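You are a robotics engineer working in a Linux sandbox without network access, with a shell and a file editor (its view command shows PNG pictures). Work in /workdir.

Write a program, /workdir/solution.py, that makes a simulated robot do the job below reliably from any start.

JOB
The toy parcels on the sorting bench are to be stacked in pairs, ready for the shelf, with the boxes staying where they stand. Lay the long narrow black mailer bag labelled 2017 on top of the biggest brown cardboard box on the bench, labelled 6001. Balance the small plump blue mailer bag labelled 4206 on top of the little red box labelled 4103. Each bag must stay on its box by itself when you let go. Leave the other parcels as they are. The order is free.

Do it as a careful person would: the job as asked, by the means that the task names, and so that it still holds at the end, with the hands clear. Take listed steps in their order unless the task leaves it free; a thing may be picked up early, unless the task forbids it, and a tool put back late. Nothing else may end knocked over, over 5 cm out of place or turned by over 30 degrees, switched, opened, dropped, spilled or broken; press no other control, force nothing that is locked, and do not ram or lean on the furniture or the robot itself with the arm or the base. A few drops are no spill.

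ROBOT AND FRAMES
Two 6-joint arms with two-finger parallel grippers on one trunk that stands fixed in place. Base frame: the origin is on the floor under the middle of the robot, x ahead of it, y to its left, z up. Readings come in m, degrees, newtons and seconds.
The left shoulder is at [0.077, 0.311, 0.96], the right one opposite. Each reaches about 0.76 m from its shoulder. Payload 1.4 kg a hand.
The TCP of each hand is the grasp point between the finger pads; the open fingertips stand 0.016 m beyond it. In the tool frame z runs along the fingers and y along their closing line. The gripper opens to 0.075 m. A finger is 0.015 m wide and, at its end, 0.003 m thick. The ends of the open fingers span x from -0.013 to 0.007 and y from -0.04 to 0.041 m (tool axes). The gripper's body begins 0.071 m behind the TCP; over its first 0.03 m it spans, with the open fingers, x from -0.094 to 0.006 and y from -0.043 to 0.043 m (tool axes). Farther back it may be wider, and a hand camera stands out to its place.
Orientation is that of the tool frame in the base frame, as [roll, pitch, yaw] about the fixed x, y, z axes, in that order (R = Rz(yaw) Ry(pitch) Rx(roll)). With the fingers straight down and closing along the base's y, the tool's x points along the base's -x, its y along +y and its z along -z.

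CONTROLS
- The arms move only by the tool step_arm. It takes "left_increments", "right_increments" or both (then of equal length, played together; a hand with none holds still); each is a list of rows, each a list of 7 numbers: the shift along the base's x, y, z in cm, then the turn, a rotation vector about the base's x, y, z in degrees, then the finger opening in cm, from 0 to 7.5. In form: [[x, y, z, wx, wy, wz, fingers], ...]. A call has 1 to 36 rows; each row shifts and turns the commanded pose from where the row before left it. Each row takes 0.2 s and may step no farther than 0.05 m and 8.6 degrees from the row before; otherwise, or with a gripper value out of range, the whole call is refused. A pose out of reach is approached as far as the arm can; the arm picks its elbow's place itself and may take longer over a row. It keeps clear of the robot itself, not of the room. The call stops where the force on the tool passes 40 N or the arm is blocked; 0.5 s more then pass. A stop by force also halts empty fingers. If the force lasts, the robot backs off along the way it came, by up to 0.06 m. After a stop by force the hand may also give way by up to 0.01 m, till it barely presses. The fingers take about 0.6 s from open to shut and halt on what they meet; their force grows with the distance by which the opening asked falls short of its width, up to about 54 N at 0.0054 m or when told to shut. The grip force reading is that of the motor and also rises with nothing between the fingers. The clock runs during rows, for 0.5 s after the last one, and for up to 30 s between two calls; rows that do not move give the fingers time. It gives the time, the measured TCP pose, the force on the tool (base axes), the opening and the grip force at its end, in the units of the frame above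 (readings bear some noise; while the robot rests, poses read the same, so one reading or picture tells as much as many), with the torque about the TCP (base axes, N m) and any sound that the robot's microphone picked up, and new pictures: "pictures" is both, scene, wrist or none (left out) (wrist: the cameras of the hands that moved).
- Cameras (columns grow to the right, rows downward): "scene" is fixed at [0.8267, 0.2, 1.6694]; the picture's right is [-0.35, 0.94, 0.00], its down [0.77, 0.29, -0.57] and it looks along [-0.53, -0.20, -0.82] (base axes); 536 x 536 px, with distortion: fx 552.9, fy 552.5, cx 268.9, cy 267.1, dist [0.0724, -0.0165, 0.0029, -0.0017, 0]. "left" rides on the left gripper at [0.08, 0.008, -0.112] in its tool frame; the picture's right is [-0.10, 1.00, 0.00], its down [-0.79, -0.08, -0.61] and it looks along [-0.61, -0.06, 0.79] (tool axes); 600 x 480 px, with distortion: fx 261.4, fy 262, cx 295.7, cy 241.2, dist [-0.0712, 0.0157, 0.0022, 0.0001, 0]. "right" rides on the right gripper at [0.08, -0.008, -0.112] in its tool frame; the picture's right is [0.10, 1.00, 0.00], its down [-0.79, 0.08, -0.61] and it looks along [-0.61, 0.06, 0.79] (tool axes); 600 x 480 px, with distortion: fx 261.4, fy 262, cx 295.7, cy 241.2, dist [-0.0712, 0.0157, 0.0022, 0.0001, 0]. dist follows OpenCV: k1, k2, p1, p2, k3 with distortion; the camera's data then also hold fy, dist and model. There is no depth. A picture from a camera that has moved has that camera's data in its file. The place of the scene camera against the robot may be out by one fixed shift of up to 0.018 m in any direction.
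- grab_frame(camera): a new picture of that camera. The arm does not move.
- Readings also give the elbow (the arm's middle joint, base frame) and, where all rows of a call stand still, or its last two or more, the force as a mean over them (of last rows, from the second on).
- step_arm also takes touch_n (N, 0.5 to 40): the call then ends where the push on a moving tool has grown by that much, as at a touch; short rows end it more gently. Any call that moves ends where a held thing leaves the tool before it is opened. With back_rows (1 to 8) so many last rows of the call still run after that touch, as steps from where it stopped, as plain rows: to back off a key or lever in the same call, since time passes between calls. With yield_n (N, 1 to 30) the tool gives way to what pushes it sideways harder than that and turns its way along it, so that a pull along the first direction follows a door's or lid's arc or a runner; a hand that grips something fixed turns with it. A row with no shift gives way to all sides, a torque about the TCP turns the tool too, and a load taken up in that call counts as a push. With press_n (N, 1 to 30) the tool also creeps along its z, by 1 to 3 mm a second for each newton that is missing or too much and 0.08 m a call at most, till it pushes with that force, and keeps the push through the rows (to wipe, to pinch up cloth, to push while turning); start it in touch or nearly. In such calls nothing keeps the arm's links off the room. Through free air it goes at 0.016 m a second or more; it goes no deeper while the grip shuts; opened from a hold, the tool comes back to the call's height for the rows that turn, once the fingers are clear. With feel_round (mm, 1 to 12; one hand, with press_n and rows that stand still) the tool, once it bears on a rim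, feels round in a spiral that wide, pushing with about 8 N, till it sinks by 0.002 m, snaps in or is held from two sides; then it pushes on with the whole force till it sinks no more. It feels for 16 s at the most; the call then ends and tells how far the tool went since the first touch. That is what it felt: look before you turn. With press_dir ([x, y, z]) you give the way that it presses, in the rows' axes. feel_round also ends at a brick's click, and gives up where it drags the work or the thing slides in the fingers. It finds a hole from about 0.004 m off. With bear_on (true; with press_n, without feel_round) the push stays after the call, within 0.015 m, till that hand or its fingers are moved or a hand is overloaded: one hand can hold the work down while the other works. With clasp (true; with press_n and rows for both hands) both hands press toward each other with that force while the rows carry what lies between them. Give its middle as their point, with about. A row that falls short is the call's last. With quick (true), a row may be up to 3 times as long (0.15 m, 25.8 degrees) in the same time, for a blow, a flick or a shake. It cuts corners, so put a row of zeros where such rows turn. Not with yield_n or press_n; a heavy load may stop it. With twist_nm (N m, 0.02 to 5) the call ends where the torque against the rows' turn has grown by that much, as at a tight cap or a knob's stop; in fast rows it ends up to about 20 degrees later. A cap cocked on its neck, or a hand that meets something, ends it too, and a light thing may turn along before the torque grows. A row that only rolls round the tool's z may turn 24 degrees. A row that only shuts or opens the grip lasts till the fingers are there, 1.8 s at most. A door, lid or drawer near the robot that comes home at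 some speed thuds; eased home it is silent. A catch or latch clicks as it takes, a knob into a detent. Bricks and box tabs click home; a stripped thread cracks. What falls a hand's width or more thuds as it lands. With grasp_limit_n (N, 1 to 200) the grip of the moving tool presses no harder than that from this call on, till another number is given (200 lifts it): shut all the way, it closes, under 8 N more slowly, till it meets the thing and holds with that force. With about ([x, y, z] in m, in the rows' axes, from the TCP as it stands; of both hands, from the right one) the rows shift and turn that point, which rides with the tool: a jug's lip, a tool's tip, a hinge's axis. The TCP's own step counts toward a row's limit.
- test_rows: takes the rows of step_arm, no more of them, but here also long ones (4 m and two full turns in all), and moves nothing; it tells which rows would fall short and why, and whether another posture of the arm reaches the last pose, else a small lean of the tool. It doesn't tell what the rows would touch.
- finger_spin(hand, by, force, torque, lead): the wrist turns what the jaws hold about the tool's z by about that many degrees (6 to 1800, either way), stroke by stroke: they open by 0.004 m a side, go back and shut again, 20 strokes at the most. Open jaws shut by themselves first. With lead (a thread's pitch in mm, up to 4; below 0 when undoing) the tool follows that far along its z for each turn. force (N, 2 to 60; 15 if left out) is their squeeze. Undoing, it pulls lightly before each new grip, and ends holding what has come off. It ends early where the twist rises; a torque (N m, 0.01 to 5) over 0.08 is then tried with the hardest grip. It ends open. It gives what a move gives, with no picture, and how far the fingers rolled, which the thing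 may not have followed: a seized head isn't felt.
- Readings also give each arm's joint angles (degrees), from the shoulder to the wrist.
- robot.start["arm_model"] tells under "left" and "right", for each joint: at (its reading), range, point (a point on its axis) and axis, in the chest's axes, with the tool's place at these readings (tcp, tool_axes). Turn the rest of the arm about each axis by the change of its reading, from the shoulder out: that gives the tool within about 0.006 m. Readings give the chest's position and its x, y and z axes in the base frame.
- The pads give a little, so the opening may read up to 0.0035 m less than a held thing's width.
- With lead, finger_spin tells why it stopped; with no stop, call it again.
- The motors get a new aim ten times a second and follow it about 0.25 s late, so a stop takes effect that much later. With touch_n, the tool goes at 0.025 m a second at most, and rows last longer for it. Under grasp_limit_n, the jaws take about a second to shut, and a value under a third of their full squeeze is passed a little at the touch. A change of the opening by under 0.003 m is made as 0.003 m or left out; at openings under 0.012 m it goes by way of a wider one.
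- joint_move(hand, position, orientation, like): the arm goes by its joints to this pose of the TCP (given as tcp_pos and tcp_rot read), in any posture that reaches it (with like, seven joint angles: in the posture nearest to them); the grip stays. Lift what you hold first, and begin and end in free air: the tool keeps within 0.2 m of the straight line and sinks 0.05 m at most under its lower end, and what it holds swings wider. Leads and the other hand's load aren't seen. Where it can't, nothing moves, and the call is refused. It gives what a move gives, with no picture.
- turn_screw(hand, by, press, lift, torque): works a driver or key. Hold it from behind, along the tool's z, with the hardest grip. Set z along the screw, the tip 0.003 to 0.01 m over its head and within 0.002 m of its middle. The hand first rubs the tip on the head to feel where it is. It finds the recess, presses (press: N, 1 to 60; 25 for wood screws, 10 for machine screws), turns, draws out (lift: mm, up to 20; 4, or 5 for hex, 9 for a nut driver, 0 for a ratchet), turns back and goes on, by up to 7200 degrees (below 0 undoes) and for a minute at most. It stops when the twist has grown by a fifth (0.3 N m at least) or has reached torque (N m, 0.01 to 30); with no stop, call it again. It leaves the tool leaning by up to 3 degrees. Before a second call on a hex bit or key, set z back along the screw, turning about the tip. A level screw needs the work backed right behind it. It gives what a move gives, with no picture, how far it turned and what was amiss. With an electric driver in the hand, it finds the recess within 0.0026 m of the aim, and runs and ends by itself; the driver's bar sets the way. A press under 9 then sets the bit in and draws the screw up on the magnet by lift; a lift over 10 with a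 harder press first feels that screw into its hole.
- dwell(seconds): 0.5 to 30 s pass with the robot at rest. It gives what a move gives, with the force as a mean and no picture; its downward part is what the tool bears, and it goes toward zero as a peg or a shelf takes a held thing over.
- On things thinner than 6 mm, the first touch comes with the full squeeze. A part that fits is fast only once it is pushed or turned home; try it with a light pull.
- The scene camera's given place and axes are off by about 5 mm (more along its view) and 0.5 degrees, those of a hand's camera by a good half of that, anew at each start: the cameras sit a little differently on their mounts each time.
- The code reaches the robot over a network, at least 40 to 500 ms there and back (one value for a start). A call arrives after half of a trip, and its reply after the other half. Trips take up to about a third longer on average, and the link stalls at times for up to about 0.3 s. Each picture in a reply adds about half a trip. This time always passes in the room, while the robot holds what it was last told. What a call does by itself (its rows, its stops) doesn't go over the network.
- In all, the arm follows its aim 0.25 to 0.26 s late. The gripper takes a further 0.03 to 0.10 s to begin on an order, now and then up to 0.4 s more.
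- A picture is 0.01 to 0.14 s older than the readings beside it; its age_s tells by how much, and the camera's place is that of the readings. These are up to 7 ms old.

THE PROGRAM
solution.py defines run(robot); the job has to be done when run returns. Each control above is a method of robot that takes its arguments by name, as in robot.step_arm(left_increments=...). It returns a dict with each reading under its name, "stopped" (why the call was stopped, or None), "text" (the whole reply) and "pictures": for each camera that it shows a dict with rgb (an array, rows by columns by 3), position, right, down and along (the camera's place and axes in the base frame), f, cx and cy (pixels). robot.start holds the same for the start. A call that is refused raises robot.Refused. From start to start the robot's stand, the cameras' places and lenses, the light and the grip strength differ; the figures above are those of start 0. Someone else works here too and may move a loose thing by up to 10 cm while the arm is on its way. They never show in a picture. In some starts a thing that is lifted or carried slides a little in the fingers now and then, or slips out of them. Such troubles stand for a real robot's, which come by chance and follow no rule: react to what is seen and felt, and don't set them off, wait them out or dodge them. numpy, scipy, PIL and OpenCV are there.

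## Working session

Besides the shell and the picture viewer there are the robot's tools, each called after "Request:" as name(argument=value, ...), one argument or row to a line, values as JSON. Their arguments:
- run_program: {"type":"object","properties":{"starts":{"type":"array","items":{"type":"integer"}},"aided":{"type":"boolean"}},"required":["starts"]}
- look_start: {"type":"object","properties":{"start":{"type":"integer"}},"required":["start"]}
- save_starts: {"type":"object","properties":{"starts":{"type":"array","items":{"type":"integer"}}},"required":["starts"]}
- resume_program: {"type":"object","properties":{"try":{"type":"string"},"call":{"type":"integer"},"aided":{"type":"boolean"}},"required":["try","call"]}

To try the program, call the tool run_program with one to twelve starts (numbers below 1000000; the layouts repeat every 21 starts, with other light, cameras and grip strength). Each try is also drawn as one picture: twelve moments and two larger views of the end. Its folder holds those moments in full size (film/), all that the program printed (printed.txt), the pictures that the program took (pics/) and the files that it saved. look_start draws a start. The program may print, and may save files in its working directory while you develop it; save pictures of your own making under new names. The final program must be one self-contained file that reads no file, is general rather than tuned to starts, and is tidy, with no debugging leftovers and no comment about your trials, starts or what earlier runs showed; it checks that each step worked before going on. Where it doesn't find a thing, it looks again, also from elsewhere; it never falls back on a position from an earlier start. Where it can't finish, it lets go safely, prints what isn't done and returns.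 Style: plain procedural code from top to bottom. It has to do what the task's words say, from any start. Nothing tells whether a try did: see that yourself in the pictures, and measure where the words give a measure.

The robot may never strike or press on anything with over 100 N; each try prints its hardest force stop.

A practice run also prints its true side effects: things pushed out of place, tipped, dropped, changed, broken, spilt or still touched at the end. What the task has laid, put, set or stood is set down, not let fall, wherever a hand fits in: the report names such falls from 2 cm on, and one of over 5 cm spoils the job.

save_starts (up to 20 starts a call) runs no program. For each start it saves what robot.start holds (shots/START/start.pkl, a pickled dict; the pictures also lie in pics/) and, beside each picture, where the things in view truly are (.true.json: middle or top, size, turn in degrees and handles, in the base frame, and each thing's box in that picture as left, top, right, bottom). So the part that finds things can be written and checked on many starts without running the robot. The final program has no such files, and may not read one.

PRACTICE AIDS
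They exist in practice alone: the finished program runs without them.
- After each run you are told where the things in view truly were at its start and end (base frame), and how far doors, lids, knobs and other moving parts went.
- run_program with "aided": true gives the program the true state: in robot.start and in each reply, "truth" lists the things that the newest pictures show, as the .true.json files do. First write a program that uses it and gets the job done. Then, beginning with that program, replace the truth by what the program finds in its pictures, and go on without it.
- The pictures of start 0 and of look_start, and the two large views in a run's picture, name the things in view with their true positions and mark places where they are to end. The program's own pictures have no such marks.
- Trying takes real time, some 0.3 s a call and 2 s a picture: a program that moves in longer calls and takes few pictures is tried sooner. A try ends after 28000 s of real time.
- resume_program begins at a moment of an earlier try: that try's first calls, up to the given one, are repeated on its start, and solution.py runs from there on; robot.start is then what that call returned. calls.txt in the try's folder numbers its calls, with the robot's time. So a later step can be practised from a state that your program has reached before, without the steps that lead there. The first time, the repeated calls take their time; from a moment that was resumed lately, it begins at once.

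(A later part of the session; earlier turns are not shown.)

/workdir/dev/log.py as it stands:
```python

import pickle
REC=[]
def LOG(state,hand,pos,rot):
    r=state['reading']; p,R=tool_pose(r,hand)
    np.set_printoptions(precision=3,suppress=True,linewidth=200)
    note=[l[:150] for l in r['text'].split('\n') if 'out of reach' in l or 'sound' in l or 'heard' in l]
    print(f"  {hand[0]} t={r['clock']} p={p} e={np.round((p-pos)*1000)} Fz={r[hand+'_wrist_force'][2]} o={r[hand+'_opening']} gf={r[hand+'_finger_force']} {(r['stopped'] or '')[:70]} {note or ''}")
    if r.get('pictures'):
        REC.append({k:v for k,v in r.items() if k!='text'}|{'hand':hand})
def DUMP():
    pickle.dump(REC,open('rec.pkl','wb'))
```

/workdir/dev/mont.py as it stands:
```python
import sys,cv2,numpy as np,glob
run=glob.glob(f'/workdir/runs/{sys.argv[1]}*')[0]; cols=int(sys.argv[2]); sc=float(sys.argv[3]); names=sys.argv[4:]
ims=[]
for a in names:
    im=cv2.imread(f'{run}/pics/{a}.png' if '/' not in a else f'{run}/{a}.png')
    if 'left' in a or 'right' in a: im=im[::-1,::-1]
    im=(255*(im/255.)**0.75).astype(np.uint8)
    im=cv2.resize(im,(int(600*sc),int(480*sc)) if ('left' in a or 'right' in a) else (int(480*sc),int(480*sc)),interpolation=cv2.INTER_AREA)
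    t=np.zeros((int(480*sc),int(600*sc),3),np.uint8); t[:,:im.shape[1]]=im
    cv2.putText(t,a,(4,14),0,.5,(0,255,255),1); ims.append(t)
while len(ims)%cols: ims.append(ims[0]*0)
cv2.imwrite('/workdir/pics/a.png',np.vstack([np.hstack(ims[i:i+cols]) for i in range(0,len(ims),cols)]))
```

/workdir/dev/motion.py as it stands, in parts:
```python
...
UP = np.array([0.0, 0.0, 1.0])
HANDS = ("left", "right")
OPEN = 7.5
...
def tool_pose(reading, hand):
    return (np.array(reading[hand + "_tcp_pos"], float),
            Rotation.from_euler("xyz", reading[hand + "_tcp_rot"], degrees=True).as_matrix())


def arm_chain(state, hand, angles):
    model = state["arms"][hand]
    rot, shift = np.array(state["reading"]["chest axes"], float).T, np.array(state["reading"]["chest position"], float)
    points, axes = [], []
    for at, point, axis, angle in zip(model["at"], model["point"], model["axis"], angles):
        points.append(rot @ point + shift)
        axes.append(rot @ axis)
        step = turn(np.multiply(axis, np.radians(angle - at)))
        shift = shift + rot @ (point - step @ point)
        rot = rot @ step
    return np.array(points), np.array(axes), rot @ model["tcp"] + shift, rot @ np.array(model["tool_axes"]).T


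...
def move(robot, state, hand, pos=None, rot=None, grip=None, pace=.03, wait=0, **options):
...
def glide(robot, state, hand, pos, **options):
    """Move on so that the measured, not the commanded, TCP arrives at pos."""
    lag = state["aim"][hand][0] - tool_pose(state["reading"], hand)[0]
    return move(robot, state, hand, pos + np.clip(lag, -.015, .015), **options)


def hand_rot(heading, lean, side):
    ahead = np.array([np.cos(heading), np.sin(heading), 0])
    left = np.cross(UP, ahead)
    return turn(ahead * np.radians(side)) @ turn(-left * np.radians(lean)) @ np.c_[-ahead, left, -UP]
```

Request:
run_program(
  starts=[0,1,3,5,10,14],
  aided=true,
)

```text
start 0: the program ran to its end; ended at 62 s after 34 calls; force stops 0; side effects: mailer bag was let fall 2 cm into its place; picture: runs/005_start0/film.png
truly, at the start (base frame, m): mailer bag middle [0.416, 0.276, 0.805], turned 0.0 degrees; parcel box middle [0.42, 0.08, 0.827], turned -90.0 degrees; mailer bag middle [0.41, -0.27, 0.821], turned -90.0 degrees; parcel box middle [0.4, -0.11, 0.801], turned -90.0 degrees
truly, at the end (base frame, m): mailer bag middle [0.421, 0.037, 0.891]; parcel box middle [0.42, 0.08, 0.827], turned -90.0 degrees; mailer bag middle [0.402, -0.111, 0.857]; parcel box middle [0.4, -0.11, 0.801], turned -90.0 degrees; parcel box middle [0.65, -0.425, 0.815], turned -84.0 degrees
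=[-3.  0. -3.] Fz=-3.4 o=0.0243 gf=3.9  
  r t=19.2 p=[ 0.4   -0.109  0.875] e=[-0.  1.  2.] Fz=0.7 o=0.0243 gf=4.1  
  r t=20.5 p=[ 0.401 -0.109  0.864] e=[1. 2. 5.] Fz=0.0 o=0.0243 gf=3.6  
  r t=21.7 p=[ 0.402 -0.108  0.864] e=[2. 3. 5.] Fz=0.9 o=0.0504 gf=0.0  
  r t=23.1 p=[ 0.402 -0.109  0.864] e=[1. 3. 5.] Fz=0.8 o=0.075 gf=0.1  
  r t=25.1 p=[ 0.399 -0.11   0.924] e=[-1. -0. -7.] Fz=-1.7 o=0.075 gf=0.2  
  r t=26.4 p=[ 0.398 -0.129  0.983] e=[-3.  1. -8.] Fz=-3.4 o=0.075 gf=0.0  
[{'name': 'mailer bag', 'centre': [0.402, -0.111, 0.857], 'corners': [[0.445, -0.056, 0.847], [0.362, -0.053, 0.847], [0.36, -0.166, 0.848], [0.441, -0.171, 0.848]], 'top_z': 0.904}] [ 0.4  -0.11  0.78  0.  ]
  r t=29.7 p=[ 0.262 -0.361  1.01 ] e=[ 2. -1. -0.] Fz=0.3 o=0.075 gf=0.0  
plan [0. 0.] 0 0
  l t=32.1 p=[0.393 0.278 0.936] e=[-3.  2.  4.] Fz=-2.2 o=0.075 gf=0.2  
plan [0. 0.] 0 0
  l t=33.3 p=[0.417 0.278 0.885] e=[1. 2. 8.] Fz=0.3 o=0.075 gf=0.0  
  l t=34.6 p=[0.417 0.277 0.844] e=[3. 3. 5.] Fz=2.0 o=0.075 gf=0.0  
  l t=36.5 p=[0.419 0.276 0.808] e=[ 5.  3. 21.] Fz=9.5 o=0.0747 gf=0.0  
  l t=42.8 p=[0.42  0.276 0.802] e=[ 6.  3. 15.] Fz=4.7 o=0.0077 gf=22.2  
  l t=44.8 p=[0.418 0.277 0.832] e=[ -2.   2. -11.] Fz=-3.4 o=0.0067 gf=16.7  
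  l t=46.6 p=[0.424 0.276 0.935] e=[ 2.  2. -8.] Fz=-3.4 o=0.0078 gf=23.3  
  l t=48.4 p=[0.421 0.183 0.931] e=[ 1.  5. -1.] Fz=-2.3 o=0.0066 gf=16.6  
  l t=50.1 p=[0.42  0.083 0.932] e=[-0.  3. -0.] Fz=-4.2 o=0.0062 gf=14.8  
  l t=51.5 p=[0.421 0.082 0.913] e=[1. 2. 4.] Fz=2.2 o=0.0066 gf=15.6  
  l t=52.8 p=[0.42  0.081 0.903] e=[2. 3. 9.] Fz=5.7 o=0.0067 gf=16.6  
  l t=54.0 p=[0.419 0.081 0.902] e=[0. 3. 8.] Fz=4.7 o=0.0363 gf=0.0  
  l t=55.4 p=[0.423 0.082 0.902] e=[4. 4. 8.] Fz=2.2 o=0.075 gf=0.0  
  l t=57.6 p=[0.418 0.084 0.953] e=[ -2.   4. -15.] Fz=-3.1 o=0.075 gf=0.1  ['left hand out of reach, approached as far as the arm can: row 7 (row 7: joint 4 at its end (1 is at the shoulder); short by 0.011 m and 0.0 degrees)']
  l t=58.4 p=[0.417 0.084 0.953] e=[ 17.   4. -75.] Fz=0.9 o=0.075 gf=0.1  ['left hand out of reach, approached as far as the arm can: row 1 (row 1: joint 4 at its end (1 is at the shoulder); short by 0.018 m and 0.0 degrees)']
[{'name': 'mailer bag', 'centre': [0.421, 0.037, 0.891], 'corners': [[0.542, 0.039, 0.883], [0.506, 0.133, 0.887], [0.308, 0.048, 0.888], [0.344, -0.067, 0.887]], 'top_z': 0.926}] [0.42 0.08 0.78 0.  ]
  l t=62.0 p=[0.258 0.441 1.02 ] e=[-2.  1. 10.] Fz=-4.3 o=0.075 gf=0.1

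start 1: the program ran to its end; ended at 57 s after 33 calls; force stops 0; side effects: none; picture: runs/005_start1/film.png
truly, at the start (base frame, m): mailer bag middle [0.516, 0.226, 0.805], turned 0.0 degrees; parcel box middle [0.52, 0.03, 0.827], turned -90.0 degrees; mailer bag middle [0.51, -0.32, 0.821], turned -90.0 degrees; parcel box middle [0.5, -0.16, 0.801], turned -90.0 degrees
truly, at the end (base frame, m): mailer bag middle [0.497, 0.092, 0.891]; parcel box middle [0.52, 0.03, 0.827], turned -90.0 degrees; mailer bag middle [0.502, -0.16, 0.857]; parcel box middle [0.5, -0.16, 0.801], turned -90.0 degrees
75] e=[-0. -1.  1.] Fz=-0.3 o=0.0256 gf=5.7  
  r t=18.8 p=[ 0.502 -0.16   0.866] e=[ 2. -1.  5.] Fz=1.6 o=0.0256 gf=5.5  
  r t=20.0 p=[ 0.503 -0.159  0.865] e=[3. 0. 5.] Fz=0.5 o=0.0504 gf=0.2  
  r t=21.3 p=[ 0.504 -0.159  0.866] e=[4. 0. 5.] Fz=0.4 o=0.0749 gf=0.1  
  r t=23.3 p=[ 0.504 -0.16   0.932] e=[4. 0. 1.] Fz=1.4 o=0.0749 gf=0.0  
  r t=24.1 p=[ 0.504 -0.16   0.932] e=[  4.  20. -60.] Fz=0.4 o=0.0749 gf=0.1  ['right hand out of reach, approached as far as the arm can: row 1 (row 1: joint 4 at its end (1 is at the shoulder); short by 0.019 m and 0.0 degrees)']
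[{'name': 'mailer bag', 'centre': [0.502, -0.16, 0.857], 'corners': [[0.543, -0.219, 0.848], [0.543, -0.104, 0.847], [0.46, -0.102, 0.847], [0.462, -0.217, 0.848]], 'top_z': 0.904}] [ 0.5  -0.16  0.78  0.  ]
  r t=27.3 p=[ 0.259 -0.361  1.01 ] e=[-1. -1.  0.] Fz=1.4 o=0.0749 gf=0.0  
plan [0. 0.] 25 0
  l t=30.1 p=[0.434 0.225 0.918] e=[-3. -1. -1.] Fz=-1.9 o=0.0749 gf=0.0  
plan [0. 0.] 25 0
  l t=31.5 p=[0.478 0.226 0.87 ] e=[-2. -0.  0.] Fz=-0.1 o=0.0749 gf=0.0  
  l t=32.7 p=[0.491 0.225 0.844] e=[-4. -2.  2.] Fz=0.0 o=0.0749 gf=0.0  
  l t=34.5 p=[0.517 0.226 0.809] e=[-3. -2. 19.] Fz=7.6 o=0.0749 gf=0.2  
   moved black [0.516 0.226] [0.529 0.228 0.8  ]
  l t=37.8 p=[0.524 0.229 0.805] e=[ 4.  2. 15.] Fz=4.8 o=0.0079 gf=30.7  
  l t=39.5 p=[0.516 0.231 0.832] e=[ -7.   1. -13.] Fz=-3.0 o=0.0076 gf=29.5  
  l t=41.3 p=[0.527 0.228 0.935] e=[ -4.   0. -13.] Fz=-3.9 o=0.0076 gf=28.9  
   moved black [0.529 0.228] [0.542 0.223 0.923]
  l t=43.0 p=[0.518 0.131 0.933] e=[-4.  1. -1.] Fz=-3.3 o=0.0076 gf=29.1  
   moved black [0.522 0.13 ] [0.534 0.125 0.921]
  l t=44.6 p=[0.519 0.032 0.934] e=[-1.  2. -1.] Fz=-5.0 o=0.0072 gf=27.1  
   moved black [0.52 0.03] [0.536 0.027 0.92 ]
  l t=45.9 p=[0.519 0.032 0.908] e=[-1.  2. -4.] Fz=0.9 o=0.0076 gf=28.0  
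  l t=46.9 p=[0.52  0.03  0.904] e=[-2.  2.  0.] Fz=2.6 o=0.0072 gf=27.8  
  l t=48.9 p=[0.52  0.033 0.904] e=[-1.  5.  1.] Fz=1.3 o=0.0371 gf=0.1  
  l t=50.2 p=[0.521 0.03  0.908] e=[0. 2. 4.] Fz=-0.3 o=0.0749 gf=0.0  
  l t=52.1 p=[0.49  0.031 0.95 ] e=[ -1.   1. -13.] Fz=0.3 o=0.0749 gf=0.0  
  l t=53.3 p=[0.447 0.03  1.01 ] e=[ 2.  0. -7.] Fz=-1.1 o=0.0749 gf=0.1  
[{'name': 'mailer bag', 'centre': [0.497, 0.093, 0.891], 'corners': [[0.615, 0.061, 0.884], [0.605, 0.161, 0.878], [0.394, 0.137, 0.889], [0.394, 0.017, 0.897]], 'top_z': 0.922}] [0.52 0.03 0.78 0.  ]
  l t=57.1 p=[0.261 0.439 1.01 ] e=[ 1. -1.  0.] Fz=-1.5 o=0.0749 gf=0.1

start 3: the program ran to its end; ended at 59 s after 34 calls; force stops 0; side effects: none; picture: runs/005_start3/film.png
truly, at the start (base frame, m): mailer bag middle [0.416, 0.276, 0.805], turned 0.0 degrees; parcel box middle [0.42, 0.08, 0.827], turned -90.0 degrees; mailer bag middle [0.41, -0.27, 0.821], turned -90.0 degrees; parcel box middle [0.4, -0.11, 0.801], turned -90.0 degrees; mailer bag middle [0.682, -0.089, 0.807], turned -90.0 degrees
truly, at the end (base frame, m): mailer bag middle [0.417, 0.096, 0.891]; parcel box middle [0.42, 0.08, 0.827], turned -90.0 degrees; mailer bag middle [0.397, -0.112, 0.856]; parcel box middle [0.4, -0.11, 0.801], turned -90.0 degrees; parcel box middle [0.65, -0.425, 0.815], turned -84.0 degrees
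-2. -1. -4.] Fz=-3.5 o=0.0235 gf=6.0  
  r t=18.7 p=[ 0.4   -0.108  0.872] e=[ 0.  2. -0.] Fz=0.2 o=0.0235 gf=5.1  
  r t=19.7 p=[ 0.4   -0.11   0.862] e=[-0.  2.  2.] Fz=1.4 o=0.0235 gf=5.2  
  r t=20.9 p=[ 0.4   -0.11   0.862] e=[-0.  2.  2.] Fz=0.9 o=0.0505 gf=0.1  
  r t=22.3 p=[ 0.399 -0.11   0.86 ] e=[-1.  2. -0.] Fz=0.7 o=0.075 gf=0.0  
  r t=24.1 p=[ 0.398 -0.11   0.922] e=[-2. -0. -8.] Fz=-1.5 o=0.075 gf=0.1  
  r t=25.3 p=[ 0.398 -0.128  0.982] e=[-2.  2. -8.] Fz=-2.9 o=0.075 gf=0.1  
[{'name': 'mailer bag', 'centre': [0.397, -0.112, 0.856], 'corners': [[0.441, -0.055, 0.844], [0.358, -0.056, 0.848], [0.355, -0.169, 0.848], [0.436, -0.172, 0.846]], 'top_z': 0.901}] [ 0.4  -0.11  0.78  0.  ]
  r t=28.5 p=[ 0.261 -0.359  1.008] e=[ 1.  1. -2.] Fz=1.9 o=0.075 gf=0.0  
plan [0. 0.] 0 0
  l t=30.7 p=[0.393 0.28  0.934] e=[-3.  4.  2.] Fz=-2.2 o=0.075 gf=0.2  
plan [0. 0.] 0 0
  l t=31.8 p=[0.418 0.279 0.883] e=[2. 3. 6.] Fz=1.7 o=0.075 gf=0.1  
  l t=33.0 p=[0.416 0.277 0.847] e=[2. 4. 5.] Fz=2.1 o=0.075 gf=0.0  
  l t=34.8 p=[0.418 0.276 0.807] e=[ 4.  3. 20.] Fz=8.6 o=0.0748 gf=0.1  
  l t=41.0 p=[0.419 0.273 0.802] e=[ 5.  0. 16.] Fz=9.5 o=0.0076 gf=19.3  
  l t=42.7 p=[0.416 0.276 0.834] e=[-3.  3. -8.] Fz=-4.2 o=0.0071 gf=17.9  
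  l t=44.3 p=[0.421 0.275 0.931] e=[-1.  5. -9.] Fz=-3.6 o=0.0071 gf=17.5  
  l t=46.0 p=[0.419 0.181 0.932] e=[-1.  5. -0.] Fz=-4.7 o=0.0074 gf=19.4  
  l t=47.6 p=[0.421 0.084 0.932] e=[1. 4. 0.] Fz=-3.8 o=0.0071 gf=17.8  
  l t=48.8 p=[0.421 0.084 0.912] e=[1. 4. 3.] Fz=-0.1 o=0.0071 gf=18.1  
  l t=50.0 p=[0.422 0.082 0.901] e=[3. 5. 7.] Fz=2.0 o=0.007 gf=16.4  
  l t=51.1 p=[0.423 0.079 0.901] e=[4. 3. 7.] Fz=2.1 o=0.0371 gf=0.0  
  l t=52.5 p=[0.422 0.076 0.901] e=[ 4. -0.  7.] Fz=1.6 o=0.075 gf=0.1  
  l t=54.3 p=[0.418 0.081 0.949] e=[ -2.   1. -18.] Fz=-3.7 o=0.075 gf=0.1  ['left hand out of reach, approached as far as the arm can: row 6 (row 6: joint 4 at its end (1 is at the shoulder); short by 0.007 m and 0.0 degrees)']
  l t=55.1 p=[0.416 0.082 0.952] e=[ 16.   2. -75.] Fz=2.6 o=0.075 gf=0.0  ['left hand out of reach, approached as far as the arm can: row 1 (row 1: joint 4 at its end (1 is at the shoulder); short by 0.019 m and 0.0 degrees)']
[{'name': 'mailer bag', 'centre': [0.417, 0.096, 0.891], 'corners': [[0.533, 0.052, 0.883], [0.533, 0.153, 0.886], [0.318, 0.154, 0.884], [0.302, 0.034, 0.884]], 'top_z': 0.925}] [0.42 0.08 0.78 0.  ]
  l t=58.6 p=[0.261 0.442 1.014] e=[1. 2. 4.] Fz=0.9 o=0.075 gf=0.2

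start 5: the program ran to its end; ended at 59 s after 34 calls; force stops 0; side effects: none; picture: runs/005_start5/film.png
truly, at the start (base frame, m): mailer bag middle [0.466, 0.226, 0.805], turned 0.0 degrees; parcel box middle [0.47, 0.03, 0.827], turned -90.0 degrees; mailer bag middle [0.46, -0.32, 0.821], turned -90.0 degrees; parcel box middle [0.45, -0.16, 0.801], turned -90.0 degrees
truly, at the end (base frame, m): mailer bag middle [0.474, 0.025, 0.892]; parcel box middle [0.47, 0.03, 0.827], turned -90.0 degrees; mailer bag middle [0.455, -0.16, 0.856]; parcel box middle [0.45, -0.16, 0.801], turned -90.0 degrees
891] e=[-2. -0. -1.] Fz=-0.7 o=0.0246 gf=5.7  
  r t=18.0 p=[ 0.449 -0.16   0.889] e=[-1. -0. -3.] Fz=-2.7 o=0.0244 gf=5.4  
  r t=19.5 p=[ 0.45  -0.16   0.869] e=[-0. -0. -0.] Fz=-0.4 o=0.0244 gf=5.6  
  r t=20.7 p=[ 0.452 -0.159  0.861] e=[1. 1. 4.] Fz=1.4 o=0.0244 gf=5.3  
  r t=21.9 p=[ 0.453 -0.158  0.861] e=[3. 2. 4.] Fz=1.3 o=0.0505 gf=0.1  
  r t=23.4 p=[ 0.453 -0.158  0.861] e=[3. 2. 4.] Fz=1.7 o=0.0745 gf=0.1  
  r t=25.3 p=[ 0.448 -0.16   0.919] e=[-2. -0. -9.] Fz=-3.1 o=0.0745 gf=0.1  
  r t=26.5 p=[ 0.449 -0.177  0.978] e=[-1.  3. -9.] Fz=-2.0 o=0.0745 gf=0.2  
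[{'name': 'mailer bag', 'centre': [0.455, -0.16, 0.856], 'corners': [[0.498, -0.218, 0.848], [0.496, -0.103, 0.846], [0.412, -0.102, 0.846], [0.416, -0.218, 0.847]], 'top_z': 0.903}] [ 0.45 -0.16  0.78  0.  ]
  r t=29.8 p=[ 0.263 -0.359  1.009] e=[ 3.  1. -1.] Fz=2.6 o=0.0745 gf=0.1  
plan [0. 0.] 15 0
  l t=32.6 p=[0.41  0.228 0.927] e=[ 1.  2. -0.] Fz=1.3 o=0.075 gf=0.0  
plan [0. 0.] 15 0
  l t=33.9 p=[0.442 0.225 0.874] e=[-2. -1.  0.] Fz=-0.5 o=0.075 gf=0.0  
  l t=35.1 p=[0.456 0.225 0.848] e=[ 2. -2.  3.] Fz=2.4 o=0.075 gf=0.0  
  l t=36.9 p=[0.469 0.225 0.807] e=[ 5. -3. 18.] Fz=8.2 o=0.0748 gf=0.0  
  l t=40.6 p=[0.473 0.224 0.806] e=[ 9. -4. 17.] Fz=9.3 o=0.0032 gf=59.5  
  l t=42.4 p=[0.47  0.226 0.833] e=[ -3.   2. -13.] Fz=-3.6 o=0.0019 gf=59.8  
  l t=44.1 p=[0.477 0.224 0.937] e=[  2.   2. -12.] Fz=-4.0 o=0.0029 gf=60.2  
   moved black [0.47  0.226] [0.478 0.22  0.92 ]
  l t=45.8 p=[0.472 0.129 0.934] e=[ 1.  2. -1.] Fz=-3.6 o=0.0022 gf=60.5  
  l t=47.5 p=[0.472 0.032 0.935] e=[ 2.  2. -0.] Fz=-4.5 o=0.0018 gf=60.2  
  l t=48.8 p=[0.476 0.03  0.915] e=[ 6. -0.  2.] Fz=3.8 o=0.0018 gf=60.4  
  l t=49.9 p=[0.476 0.03  0.912] e=[13.  0. 14.] Fz=5.7 o=0.0019 gf=60.1  
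  l t=51.1 p=[0.472 0.031 0.907] e=[8. 1. 8.] Fz=0.8 o=0.0379 gf=0.1  
  l t=52.5 p=[0.469 0.033 0.903] e=[5. 3. 4.] Fz=1.4 o=0.0748 gf=0.0  
  l t=54.3 p=[0.456 0.033 0.973] e=[4. 3. 4.] Fz=-2.3 o=0.0748 gf=0.0  
  l t=55.3 p=[0.437 0.031 0.987] e=[ 21.   1. -40.] Fz=1.4 o=0.0748 gf=0.0  ['left hand out of reach, approached as far as the arm can: row 2 (row 2: joint 4 at its end (1 is at the shoulder); short by 0.012 m and 0.0 degrees)']
[{'name': 'mailer bag', 'centre': [0.474, 0.025, 0.892], 'corners': [[0.595, 0.07, 0.884], [0.382, 0.091, 0.889], [0.354, -0.026, 0.888], [0.581, -0.03, 0.884]], 'top_z': 0.924}] [0.47 0.03 0.78 0.  ]
  l t=59.0 p=[0.258 0.439 1.018] e=[-2. -1.  8.] Fz=-3.6 o=0.0748 gf=0.1

start 10: the program ran to its end; ended at 66 s after 33 calls; force stops 0; side effects: none; picture: runs/005_start10/film.png
truly, at the start (base frame, m): mailer bag middle [0.516, 0.226, 0.805], turned 0.0 degrees; parcel box middle [0.52, 0.03, 0.827], turned -90.0 degrees; mailer bag middle [0.51, -0.32, 0.821], turned -90.0 degrees; parcel box middle [0.5, -0.16, 0.801], turned -90.0 degrees
truly, at the end (base frame, m): mailer bag middle [0.531, 0.004, 0.893]; parcel box middle [0.52, 0.03, 0.827], turned -90.0 degrees; mailer bag middle [0.514, -0.316, 0.815]; parcel box middle [0.5, -0.16, 0.801], turned -90.0 degrees
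-1. -2.] Fz=0.4 o=0.0246 gf=0.1  
   moved blue [ 0.505 -0.24 ] [ 0.514 -0.316  0.815]
  r t=18.1 p=[ 0.5   -0.16   0.896] e=[-0.  0.  2.] Fz=-1.4 o=0.0246 gf=0.2  
  r t=19.6 p=[ 0.501 -0.159  0.876] e=[1. 1. 5.] Fz=1.7 o=0.0246 gf=0.2  
  r t=20.9 p=[ 0.501 -0.159  0.861] e=[2. 2. 7.] Fz=0.8 o=0.0246 gf=0.0  
  r t=22.6 p=[ 0.501 -0.16   0.861] e=[2. 2. 6.] Fz=1.9 o=0.0496 gf=0.1  
  r t=24.1 p=[ 0.5  -0.16  0.86] e=[1. 1. 5.] Fz=-0.1 o=0.0745 gf=0.0  
  r t=26.4 p=[ 0.499 -0.16   0.932] e=[-1.  0.  3.] Fz=-1.8 o=0.0745 gf=0.1  
  r t=27.4 p=[ 0.498 -0.162  0.933] e=[ -2.  18. -57.] Fz=-0.8 o=0.0745 gf=0.0  ['right hand out of reach, approached as far as the arm can: row 1 (row 1: joint 4 at its end (1 is at the shoulder); short by 0.012 m and 0.0 degrees)']
[] [ 0.5  -0.16  0.78  0.  ]
  r t=30.8 p=[ 0.262 -0.362  1.014] e=[ 2. -2.  4.] Fz=0.8 o=0.0745 gf=0.0  
plan [0. 0.] 25 0
  l t=33.9 p=[0.435 0.229 0.92 ] e=[-2.  3.  1.] Fz=-1.0 o=0.075 gf=0.0  
plan [0. 0.] 25 0
  l t=35.5 p=[0.478 0.226 0.872] e=[-2. -0.  3.] Fz=0.9 o=0.075 gf=0.0  
  l t=37.0 p=[0.492 0.226 0.842] e=[-2. -1.  3.] Fz=0.6 o=0.075 gf=0.0  
  l t=38.8 p=[0.517 0.225 0.808] e=[-1. -2. 19.] Fz=8.5 o=0.0748 gf=0.0  
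   moved black [0.516 0.226] [0.53  0.229 0.8  ]
  l t=45.4 p=[0.532 0.227 0.806] e=[14.  1. 18.] Fz=4.4 o=0.0072 gf=18.6  
  l t=47.3 p=[0.527 0.229 0.833] e=[ -5.   2. -14.] Fz=-3.6 o=0.007 gf=18.8  
  l t=49.1 p=[0.536 0.228 0.935] e=[ -2.   2. -15.] Fz=-3.6 o=0.007 gf=18.3  
   moved black [0.53  0.229] [0.547 0.224 0.92 ]
  l t=51.0 p=[0.525 0.128 0.935] e=[-1. -0. -2.] Fz=-2.0 o=0.0067 gf=16.4  
   moved black [0.526 0.129] [0.536 0.126 0.919]
  l t=52.9 p=[0.521 0.033 0.935] e=[ 1.  3. -2.] Fz=1.2 o=0.0063 gf=14.7  
   moved black [0.52 0.03] [0.532 0.029 0.918]
  l t=54.4 p=[0.521 0.03  0.91 ] e=[ 1.  0. -4.] Fz=1.9 o=0.0065 gf=15.2  
  l t=55.5 p=[0.523 0.029 0.909] e=[ 4. -0.  4.] Fz=3.1 o=0.0065 gf=15.4  
  l t=56.8 p=[0.523 0.03  0.909] e=[4. 1. 4.] Fz=3.4 o=0.037 gf=0.0  
  l t=58.5 p=[0.523 0.032 0.909] e=[4. 3. 4.] Fz=1.8 o=0.075 gf=0.2  
  l t=60.6 p=[0.494 0.035 0.954] e=[  3.   5. -11.] Fz=-1.7 o=0.075 gf=0.1  
  l t=61.9 p=[0.449 0.031 1.012] e=[ 4.  1. -7.] Fz=4.7 o=0.075 gf=0.0  
[{'name': 'mailer bag', 'centre': [0.531, 0.004, 0.893], 'corners': [[0.644, -0.038, 0.885], [0.646, 0.063, 0.884], [0.432, 0.055, 0.897], [0.421, -0.065, 0.896]], 'top_z': 0.922}] [0.52 0.03 0.78 0.  ]
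  l t=65.8 p=[0.262 0.439 1.008] e=[ 2. -1. -2.] Fz=-4.0 o=0.075 gf=0.0

start 14: the program ran to its end; ended at 73 s after 33 calls; force stops 0; side effects: none; picture: runs/005_start14/film.png
truly, at the start (base frame, m): mailer bag middle [0.516, 0.226, 0.805], turned 0.0 degrees; parcel box middle [0.52, 0.03, 0.827], turned -90.0 degrees; mailer bag middle [0.51, -0.32, 0.821], turned -90.0 degrees; parcel box middle [0.5, -0.16, 0.801], turned -90.0 degrees
truly, at the end (base frame, m): mailer bag middle [0.533, 0.043, 0.893]; parcel box middle [0.52, 0.03, 0.827], turned -90.0 degrees; mailer bag middle [0.501, -0.158, 0.856]; parcel box middle [0.5, -0.16, 0.801], turned -90.0 degrees
501 -0.159  0.873] e=[1. 1. 2.] Fz=0.1 o=0.0251 gf=5.4  
  r t=23.9 p=[ 0.502 -0.159  0.86 ] e=[4. 2. 4.] Fz=2.4 o=0.0249 gf=4.8  
  r t=25.4 p=[ 0.504 -0.158  0.859] e=[6. 3. 3.] Fz=1.5 o=0.0498 gf=0.1  
  r t=27.0 p=[ 0.501 -0.16   0.857] e=[3. 1. 1.] Fz=1.0 o=0.0749 gf=0.1  
  r t=29.6 p=[ 0.501 -0.16   0.933] e=[1. 0. 5.] Fz=-2.4 o=0.0749 gf=0.1  
  r t=30.7 p=[ 0.499 -0.161  0.934] e=[ -1.  19. -54.] Fz=-2.0 o=0.0749 gf=0.0  ['right hand out of reach, approached as far as the arm can: row 1 (row 1: joint 4 at its end (1 is at the shoulder); short by 0.017 m and 0.0 degrees)']
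[{'name': 'mailer bag', 'centre': [0.501, -0.158, 0.856], 'corners': [[0.545, -0.214, 0.85], [0.54, -0.1, 0.848], [0.457, -0.102, 0.844], [0.464, -0.217, 0.847]], 'top_z': 0.904}] [ 0.5  -0.16  0.78  0.  ]
  r t=34.6 p=[ 0.263 -0.36   1.01 ] e=[ 3. -0. -0.] Fz=2.6 o=0.0749 gf=0.1  
plan [0. 0.] 25 0
  l t=38.0 p=[0.435 0.227 0.918] e=[-2.  1. -1.] Fz=0.5 o=0.075 gf=0.1  
plan [0. 0.] 25 0
  l t=39.9 p=[0.479 0.225 0.87 ] e=[-1. -2.  1.] Fz=1.2 o=0.075 gf=0.1  
  l t=41.8 p=[0.493 0.227 0.842] e=[-1. -1.  1.] Fz=0.8 o=0.075 gf=0.1  
  l t=43.8 p=[0.512 0.225 0.81 ] e=[-4. -2. 19.] Fz=8.5 o=0.0748 gf=0.1  
   moved black [0.516 0.226] [0.527 0.227 0.8  ]
  l t=47.5 p=[0.526 0.225 0.808] e=[ 9. -2. 17.] Fz=7.9 o=0.0069 gf=42.9  
  l t=50.0 p=[0.526 0.225 0.836] e=[ -0.   1. -12.] Fz=-2.4 o=0.0036 gf=59.8  
  l t=52.2 p=[0.527 0.223 0.938] e=[  1.  -1. -12.] Fz=-5.4 o=0.0032 gf=59.5  
   moved black [0.527 0.227] [0.539 0.222 0.911]
  l t=54.5 p=[0.523 0.127 0.937] e=[ 0. -0. -1.] Fz=-3.0 o=0.002 gf=58.5  
   moved black [0.523 0.127] [0.538 0.131 0.91 ]
  l t=57.0 p=[0.53  0.026 0.953] e=[10. -3. 15.] Fz=-1.8 o=0.0015 gf=59.0  
   moved black [0.52 0.03] [0.536 0.044 0.899]
  l t=58.8 p=[0.517 0.036 0.916] e=[-3.  6.  1.] Fz=7.0 o=0.0008 gf=58.9  
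  l t=60.3 p=[0.527 0.031 0.926] e=[ 4.  7. 24.] Fz=9.0 o=0.0001 gf=59.0  
  l t=61.8 p=[0.526 0.024 0.926] e=[ 3. -1. 24.] Fz=5.0 o=0.0374 gf=0.0  
  l t=63.6 p=[0.526 0.023 0.914] e=[ 3. -1. 12.] Fz=2.5 o=0.075 gf=0.0  
  l t=66.3 p=[0.494 0.032 0.955] e=[  3.   2. -12.] Fz=-1.0 o=0.075 gf=0.1  
  l t=68.0 p=[0.45  0.031 1.013] e=[ 5.  1. -8.] Fz=4.0 o=0.075 gf=0.1  
[{'name': 'mailer bag', 'centre': [0.533, 0.043, 0.893], 'corners': [[0.645, -0.004, 0.883], [0.647, 0.097, 0.885], [0.438, 0.101, 0.9], [0.423, -0.019, 0.902]], 'top_z': 0.924}] [0.52 0.03 0.78 0.  ]
  l t=72.2 p=[0.263 0.441 1.008] e=[ 3.  1. -2.] Fz=-1.3 o=0.075 gf=0.0
```

```bash
cd /workdir/runs; ls; grep -h -E "plan|moved|centre|stopped|reach" 00[5-9]*/printed.txt 010*/printed.txt | cut -c1-260
```

```text
002_start0
003_start0
004_start2
005_start0
005_start1
005_start10
005_start14
005_start3
005_start5
plan [90. 90.] 0 0
plan [90. 90.] 0 0
  r t=10.9 p=[ 0.411 -0.272  0.819] e=[ 3. -0. 11.] Fz=0.7 o=0.0267 gf=2.2 stopped in row 1 (right hand): the held thing left the tool; the comma 
  r t=11.5 p=[ 0.411 -0.272  0.819] e=[0. 0. 0.] Fz=1.4 o=0.0246 gf=5.3 stopped in row 1 (right hand): the held thing left the tool; the comma 
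[{'name': 'mailer bag', 'centre': [0.402, -0.111, 0.857], 'corners': [[0.445, -0.056, 0.847], [0.362, -0.053, 0.847], [0.36, -0.166, 0.848], [0.441, -0.171, 0.848]], 'top_z': 0.904}] [ 0.4  -0.11  0.78  0.  ]
plan [0. 0.] 0 0
plan [0. 0.] 0 0
  l t=57.6 p=[0.418 0.084 0.953] e=[ -2.   4. -15.] Fz=-3.1 o=0.075 gf=0.1  ['left hand out of reach, approached as far as the arm can: row 7 (row 7: joint 4 at its end (1 is at the shoulder); short by 0.011 m and 0.0 degrees)']
  l t=58.4 p=[0.417 0.084 0.953] e=[ 17.   4. -75.] Fz=0.9 o=0.075 gf=0.1  ['left hand out of reach, approached as far as the arm can: row 1 (row 1: joint 4 at its end (1 is at the shoulder); short by 0.018 m and 0.0 degrees)']
[{'name': 'mailer bag', 'centre': [0.421, 0.037, 0.891], 'corners': [[0.542, 0.039, 0.883], [0.506, 0.133, 0.887], [0.308, 0.048, 0.888], [0.344, -0.067, 0.887]], 'top_z': 0.926}] [0.42 0.08 0.78 0.  ]
plan [90. 90.] 0 0
plan [90. 90.] 0 0
  r t=24.1 p=[ 0.504 -0.16   0.932] e=[  4.  20. -60.] Fz=0.4 o=0.0749 gf=0.1  ['right hand out of reach, approached as far as the arm can: row 1 (row 1: joint 4 at its end (1 is at the shoulder); short by 0.019 m and 0.0 degrees)']
[{'name': 'mailer bag', 'centre': [0.502, -0.16, 0.857], 'corners': [[0.543, -0.219, 0.848], [0.543, -0.104, 0.847], [0.46, -0.102, 0.847], [0.462, -0.217, 0.848]], 'top_z': 0.904}] [ 0.5  -0.16  0.78  0.  ]
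plan [0. 0.] 25 0
plan [0. 0.] 25 0
   moved black [0.516 0.226] [0.529 0.228 0.8  ]
   moved black [0.529 0.228] [0.542 0.223 0.923]
   moved black [0.522 0.13 ] [0.534 0.125 0.921]
   moved black [0.52 0.03] [0.536 0.027 0.92 ]
[{'name': 'mailer bag', 'centre': [0.497, 0.093, 0.891], 'corners': [[0.615, 0.061, 0.884], [0.605, 0.161, 0.878], [0.394, 0.137, 0.889], [0.394, 0.017, 0.897]], 'top_z': 0.922}] [0.52 0.03 0.78 0.  ]
plan [90. 90.] 0 0
plan [90. 90.] 0 0
  r t=14.3 p=[ 0.514 -0.32   0.899] e=[ -3.  -0. -10.] Fz=-1.8 o=0.0246 gf=0.0 stopped in row 3 (right hand): the held thing left the tool; the comma 
   moved blue [ 0.505 -0.24 ] [ 0.514 -0.316  0.815]
  r t=27.4 p=[ 0.498 -0.162  0.933] e=[ -2.  18. -57.] Fz=-0.8 o=0.0745 gf=0.0  ['right hand out of reach, approached as far as the arm can: row 1 (row 1: joint 4 at its end (1 is at the shoulder); short by 0.012 m and 0.0 degrees)']
plan [0. 0.] 25 0
plan [0. 0.] 25 0
   moved black [0.516 0.226] [0.53  0.229 0.8  ]
   moved black [0.53  0.229] [0.547 0.224 0.92 ]
   moved black [0.526 0.129] [0.536 0.126 0.919]
   moved black [0.52 0.03] [0.532 0.029 0.918]
[{'name': 'mailer bag', 'centre': [0.531, 0.004, 0.893], 'corners': [[0.644, -0.038, 0.885], [0.646, 0.063, 0.884], [0.432, 0.055, 0.897], [0.421, -0.065, 0.896]], 'top_z': 0.922}] [0.52 0.03 0.78 0.  ]
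plan [90. 90.] 0 0
plan [90. 90.] 0 0
  r t=14.7 p=[ 0.502 -0.319  0.827] e=[ -7.  -1. -29.] Fz=-1.3 o=0.0251 gf=5.3 stopped in row 4 (right hand): the held thing left the tool; the comma 
  r t=30.7 p=[ 0.499 -0.161  0.934] e=[ -1.  19. -54.] Fz=-2.0 o=0.0749 gf=0.0  ['right hand out of reach, approached as far as the arm can: row 1 (row 1: joint 4 at its end (1 is at the shoulder); short by 0.017 m and 0.0 degrees)']
[{'name': 'mailer bag', 'centre': [0.501, -0.158, 0.856], 'corners': [[0.545, -0.214, 0.85], [0.54, -0.1, 0.848], [0.457, -0.102, 0.844], [0.464, -0.217, 0.847]], 'top_z': 0.904}] [ 0.5  -0.16  0.78  0.  ]
plan [0. 0.] 25 0
plan [0. 0.] 25 0
   moved black [0.516 0.226] [0.527 0.227 0.8  ]
   moved black [0.527 0.227] [0.539 0.222 0.911]
   moved black [0.523 0.127] [0.538 0.131 0.91 ]
   moved black [0.52 0.03] [0.536 0.044 0.899]
[{'name': 'mailer bag', 'centre': [0.533, 0.043, 0.893], 'corners': [[0.645, -0.004, 0.883], [0.647, 0.097, 0.885], [0.438, 0.101, 0.9], [0.423, -0.019, 0.902]], 'top_z': 0.924}] [0.52 0.03 0.78 0.  ]
plan [90. 90.] 0 0
plan [90. 90.] 0 0
  r t=10.1 p=[ 0.417 -0.27   0.818] e=[ 8. -1.  8.] Fz=0.6 o=0.0239 gf=8.0 stopped in row 2 (right hand): the held thing left the tool; the comma 
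[{'name': 'mailer bag', 'centre': [0.397, -0.112, 0.856], 'corners': [[0.441, -0.055, 0.844], [0.358, -0.056, 0.848], [0.355, -0.169, 0.848], [0.436, -0.172, 0.846]], 'top_z': 0.901}] [ 0.4  -0.11  0.78  0.  ]
plan [0. 0.] 0 0
plan [0. 0.] 0 0
  l t=54.3 p=[0.418 0.081 0.949] e=[ -2.   1. -18.] Fz=-3.7 o=0.075 gf=0.1  ['left hand out of reach, approached as far as the arm can: row 6 (row 6: joint 4 at its end (1 is at the shoulder); short by 0.007 m and 0.0 degrees)']
  l t=55.1 p=[0.416 0.082 0.952] e=[ 16.   2. -75.] Fz=2.6 o=0.075 gf=0.0  ['left hand out of reach, approached as far as the arm can: row 1 (row 1: joint 4 at its end (1 is at the shoulder); short by 0.019 m and 0.0 degrees)']
[{'name': 'mailer bag', 'centre': [0.417, 0.096, 0.891], 'corners': [[0.533, 0.052, 0.883], [0.533, 0.153, 0.886], [0.318, 0.154, 0.884], [0.302, 0.034, 0.884]], 'top_z': 0.925}] [0.42 0.08 0.78 0.  ]
plan [90. 90.] 0 0
plan [90. 90.] 0 0
  r t=10.6 p=[ 0.459 -0.322  0.815] e=[ 2. -2.  8.] Fz=1.6 o=0.0248 gf=6.8 stopped in row 2 (right hand): the held thing left the tool; the comma 
[{'name': 'mailer bag', 'centre': [0.455, -0.16, 0.856], 'corners': [[0.498, -0.218, 0.848], [0.496, -0.103, 0.846], [0.412, -0.102, 0.846], [0.416, -0.218, 0.847]], 'top_z': 0.903}] [ 0.45 -0.16  0.78  0.  ]
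plan [0. 0.] 15 0
plan [0. 0.] 15 0
   moved black [0.47  0.226] [0.478 0.22  0.92 ]
  l t=55.3 p=[0.437 0.031 0.987] e=[ 21.   1. -40.] Fz=1.4 o=0.0748 gf=0.0  ['left hand out of reach, approached as far as the arm can: row 2 (row 2: joint 4 at its end (1 is at the shoulder); short by 0.012 m and 0.0 degrees)']
[{'name': 'mailer bag', 'centre': [0.474, 0.025, 0.892], 'corners': [[0.595, 0.07, 0.884], [0.382, 0.091, 0.889], [0.354, -0.026, 0.888], [0.581, -0.03, 0.884]], 'top_z': 0.924}] [0.47 0.03 0.78 0.  ]grep: 010*/printed.txt: No such file or directory
```

```bash
cd /workdir/dev; ls ../runs/005_start1/pics | grep -E 'left.png' | tr '\n' ' '; python3 - <<'EOF'
import pickle
for s in (0,1,3,5,10,14):
    R=pickle.load(open(f'/workdir/runs/005_start{s}/rec.pkl','rb'))
    print(s)
    for r in R:
        if r['hand']=='left' and r['left_tcp_pos'][1]<.3:
            t=min([t for t in r['truth'] if t['name']=='mailer bag'],key=lambda t:abs(t['centre'][0]-r['left_tcp_pos'][0])+abs(t['centre'][1]-r['left_tcp_pos'][1]))
            print('  ',r['clock'],r['left_opening'],[round((a-b)*1000) for a,b in zip(t['centre'],r['left_tcp_pos'])],[round((c[2]-r['left_tcp_pos'][2])*1000) for c in t.get('corners',[])],end=';')
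    print()
EOF
```

```text
000_left.png 018_left.png 019_left.png 021_left.png 025_left.png 026_left.png 027_left.png 031_left.png 033_left.png 034_left.png 0
   32.1 0.075 [23, -2, -131] [];   33.3 0.075 [-1, -2, -80] [];   36.5 0.0747 [-1, 1, -10] [-17, -16, -7, -8];   46.6 0.0078 [-2, -5, -7] [-46, 10, 30, -27];   48.4 0.0066 [-6, -3, -11] [-48, -9, 25, -27];   50.1 0.0062 [-8, -4, -10] [-53, -5, 41, -36];   55.4 0.075 [-9, -37, -10] [-16, -11, -11, -19];   58.4 0.075 [4, -47, -62] [-70, -66, -65, -66];
1
   30.1 0.0749 [82, 1, -113] [];   31.5 0.0749 [38, 0, -64] [];   34.5 0.0749 [12, 2, -9] [-20, -18, 1, 12];   41.3 0.0076 [15, -5, -12] [-26, -29, 0, 8];   43.0 0.0076 [16, -6, -12] [-25, -32, 0, 8];   44.6 0.0072 [17, -5, -14] [-31, -36, -1, 6];   50.2 0.0749 [16, 15, -15] [-24, -23, -8, -8];   53.3 0.0749 [50, 63, -119] [-126, -132, -121, -113];
3
   30.7 0.075 [23, -4, -129] [];   31.8 0.075 [-2, -3, -78] [];   34.8 0.0748 [0, 1, -9] [-18, -14, -7, -5];   44.3 0.0071 [2, -3, -12] [-21, 1, -17, -20];   46.0 0.0074 [2, -7, -13] [-16, -6, -21, -16];   47.6 0.0071 [-1, -13, -12] [-21, -1, -14, -18];   52.5 0.075 [-2, 6, -10] [-17, -12, -12, -15];   55.1 0.075 [1, 14, -61] [-69, -66, -68, -68];
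5
   32.6 0.075 [56, -2, -122] [];   33.9 0.075 [24, 1, -69] [];   36.9 0.0748 [1, 1, -8] [-16, -15, -3, 1];   44.1 0.0029 [1, -4, -17] [-14, -36, -21, 8];   45.8 0.0022 [4, -2, -20] [8, -42, -49, 13];   47.5 0.0018 [1, -1, -24] [-1, 6, -43, -51];   52.5 0.0748 [7, -7, -10] [-15, -6, -9, -18];   55.3 0.0748 [37, -6, -95] [-103, -98, -99, -103];
10
   33.9 0.075 [81, -3, -115] [];   35.5 0.075 [38, 0, -67] [];   38.8 0.0748 [13, 4, -8] [-17, 1, 12, -19];   49.1 0.007 [11, -4, -15] [-25, -55, -2, 20];   51.0 0.0067 [11, -2, -16] [-22, -49, -6, 18];   52.9 0.0063 [11, -4, -17] [-27, -57, -5, 24];   58.5 0.075 [15, -28, -15] [-25, -27, -3, -2];   61.9 0.075 [82, -27, -119] [-127, -128, -115, -116];
14
   38.0 0.075 [81, -1, -113] [];   39.9 0.075 [37, 2, -65] [];   43.8 0.0748 [15, 2, -10] [-21, -19, 9, 9];   52.2 0.0032 [12, -1, -27] [-57, -10, 6, -55];   54.5 0.002 [15, 4, -27] [-55, -57, -5, 7];   57.0 0.0015 [6, 17, -54] [-64, -67, -48, -36];   63.6 0.075 [11, 23, -18] [-31, -30, -6, 8];   68.0 0.075 [83, 12, -120] [-130, -128, -113, -111];
```

```bash
cd /workdir/dev; python3 mont.py 005_start1 4 .66 018_left 021_left 027_left 031_left 021_scene 027_scene 031_scene 033_scene; ls -d ../runs/005_start1*
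```

```text
../runs/005_start1
../runs/005_start10
../runs/005_start14
```

View /workdir/pics/a.png

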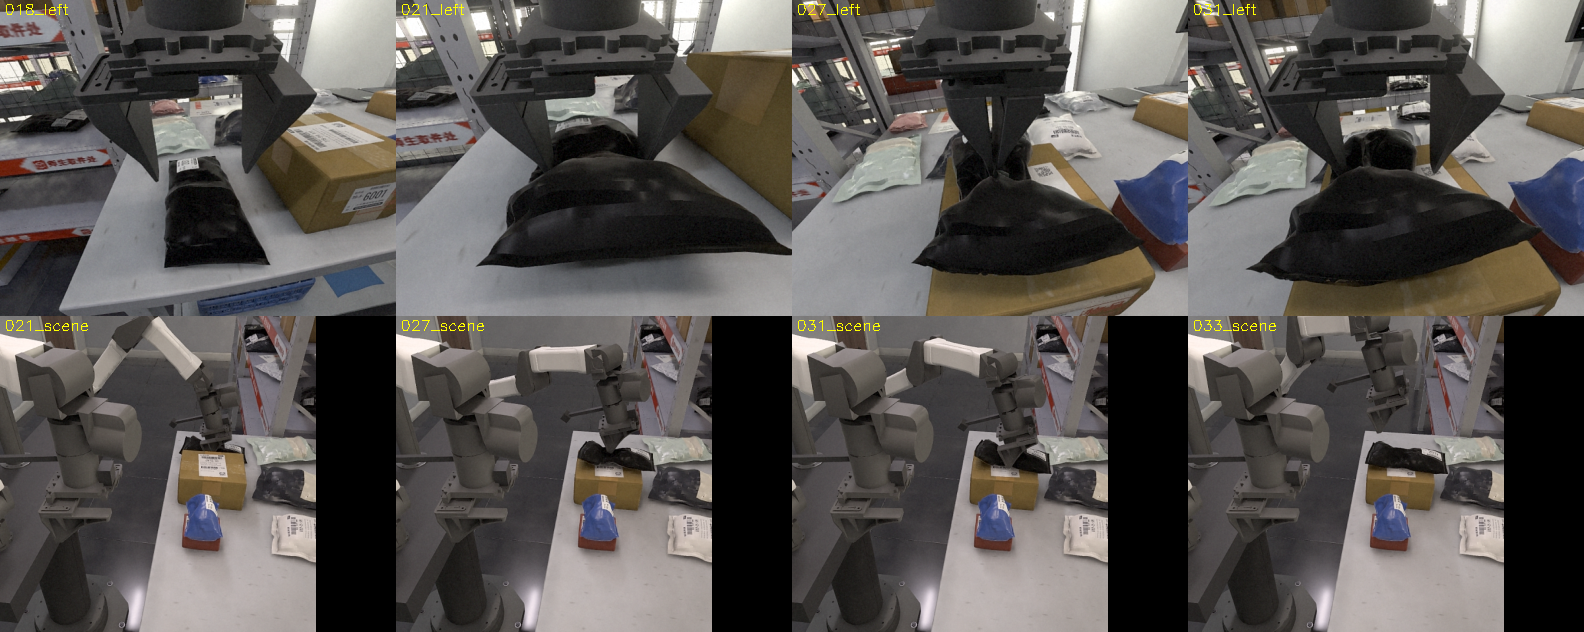

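```bash
cd /workdir/dev; sed -i "s#glob.glob(f'/workdir/runs/{sys.argv\[1\]}\*')\[0\]#sorted(glob.glob(f'/workdir/runs/{sys.argv[1]}*'),key=len)[0]#" mont.py
python3 - <<'EOF'
import pickle
ids={}
for s in range(20):
    d=pickle.load(open(f'/workdir/shots/{s}/start.pkl','rb')); ids[round(d['pictures']['scene']['f']+d['pictures']['scene']['position'][1],3)]=s
s=open('log.py').read().replace('    print(f"  {hand[0]}','    NOTE(f"  {hand[0]}')
s+='''
def NOTE(*a):
    print(*a,file=open('log.txt','a'))
IDS=%r
def START(robot):
    c=robot.start['pictures']['scene']; return IDS.get(round(float(c['f']+c['position'][1]),3))
'''%{float(k):v for k,v in ids.items()}
open('log.py','w').write(s)
EOF
cat > e5.py <<'EOF'
def bagat(state,p):
    T=[t for t in state['reading']['truth'] if t['name']=='mailer bag' and np.linalg.norm(np.array(t['centre'][:2])-p[:2])<.125]
    return min(T,key=lambda t:np.linalg.norm(np.array(t['centre'][:2])-p[:2])) if T else {'centre':[0,0,0]}
def rel(state,hand):
    p=tool_pose(state['reading'],hand)[0]; t=bagat(state,p)
    k=sorted(t.get('corners',[]))
    return f"{np.round((np.array(t['centre'])-p)*1000).astype(int).tolist()}{[round((c[2]-p[2])*1000) for c in k]}"
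def run(robot):
    S=robot.start; sid=START(robot)
    state={'reading':S,'arms':S['arm_model'],'aim':{h:tool_pose(S,h) for h in HANDS},'grip':{h:OPEN for h in HANDS}}
    c=np.array(S['truth'][0]['centre']); hand='left'; yaw=0
    trials={1:[(25,.79,2.,200),(25,.775,2.,200),(25,.775,3.,200)],
            2:[(15,.79,3.,200),(15,.775,1.5,200),(15,.79,0,8)],
            3:[(0,.775,2.5,200),(0,.79,1.5,200),(0,.775,0,8)],
            4:[(25,.775,0,8),(25,.775,2.5,200),(25,.79,1.5,200)],
            6:[(0,.79,2.5,200),(0,.775,3.5,200),(0,.765,2.,200)],
            8:[(15,.765,2.5,200),(15,.775,2.,200),(15,.775,0,12)]}[sid]
    for lean,z,g,lim in trials:
        for i in range(2):
            R=hand_rot(yaw,lean,0); G=np.r_[c[:2],.80]
            move(robot,state,hand,G-(.11,.07)[i]*R[:,2],R,pictures='wrist')
            t=bagat(state,c); c=np.array(t['centre'])
            if 'corners' in t:
                k=np.array(sorted(t['corners'])); e=k[2]+k[3]-k[0]-k[1]; yaw=np.arctan2(e[1],e[0])
        G=np.r_[c[:2],.80]
        glide(robot,state,hand,G-.045*R[:,2],pace=.015)
        glide(robot,state,hand,np.r_[c[:2],z],pace=.012,wait=1)
        r=state['reading']; out=f"lean{lean} z{z} g{g} lim{lim}: z={r['left_tcp_pos'][2]} F={r['left_wrist_force'][2]}"
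        move(robot,state,hand,grip=g,wait=4,grasp_limit_n=lim)
        if state['reading']['stopped']: move(robot,state,hand,wait=3); out+=' S'
        p=tool_pose(state['reading'],hand)[0]; r=state['reading']
        out+=f" z={p[2]} o={r['left_opening']} gf={r['left_finger_force']}"
        state['aim'][hand]=(state['aim'][hand][0],R)
        for dz,pace in ((.04,.01),(.135,.02)):
            for k in range(3):
                if move(robot,state,hand,p+UP*dz,R,pace=pace,pictures='wrist' if dz>.1 else 'none'): break
                out+=' s'
        out+='\n    up '+rel(state,hand)
        move(robot,state,hand,p+UP*.135+[0,-.08,0],pace=.02,wait=2); move(robot,state,hand,p+UP*.135,pace=.02,wait=8,pictures='wrist')
        r=state['reading']; out+=' held '+rel(state,hand)+f" o={r['left_opening']} gf={r['left_finger_force']}"
        move(robot,state,hand,p+UP*.03,pace=.02); glide(robot,state,hand,p+UP*.003,pace=.01)
        o=r['left_opening']*100
        for gg in (o+1.5,o+3): move(robot,state,hand,grip=min(gg,OPEN),wait=1,grasp_limit_n=200)
        move(robot,state,hand,grip=OPEN,wait=2,pictures='wrist'); out+=' open '+rel(state,hand)
        p=tool_pose(state['reading'],hand)[0]
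        move(robot,state,hand,p-.09*R[:,2],pace=.012,pictures='wrist')
        t=bagat(state,c); out+=f" end {np.round((np.array(t['centre'])-c)[:2]*1000)}"; c=np.array(t['centre'])
        print(out)
EOF
cat motion.py log.py e5.py > ../solution.py
```

```text
(no output)
```

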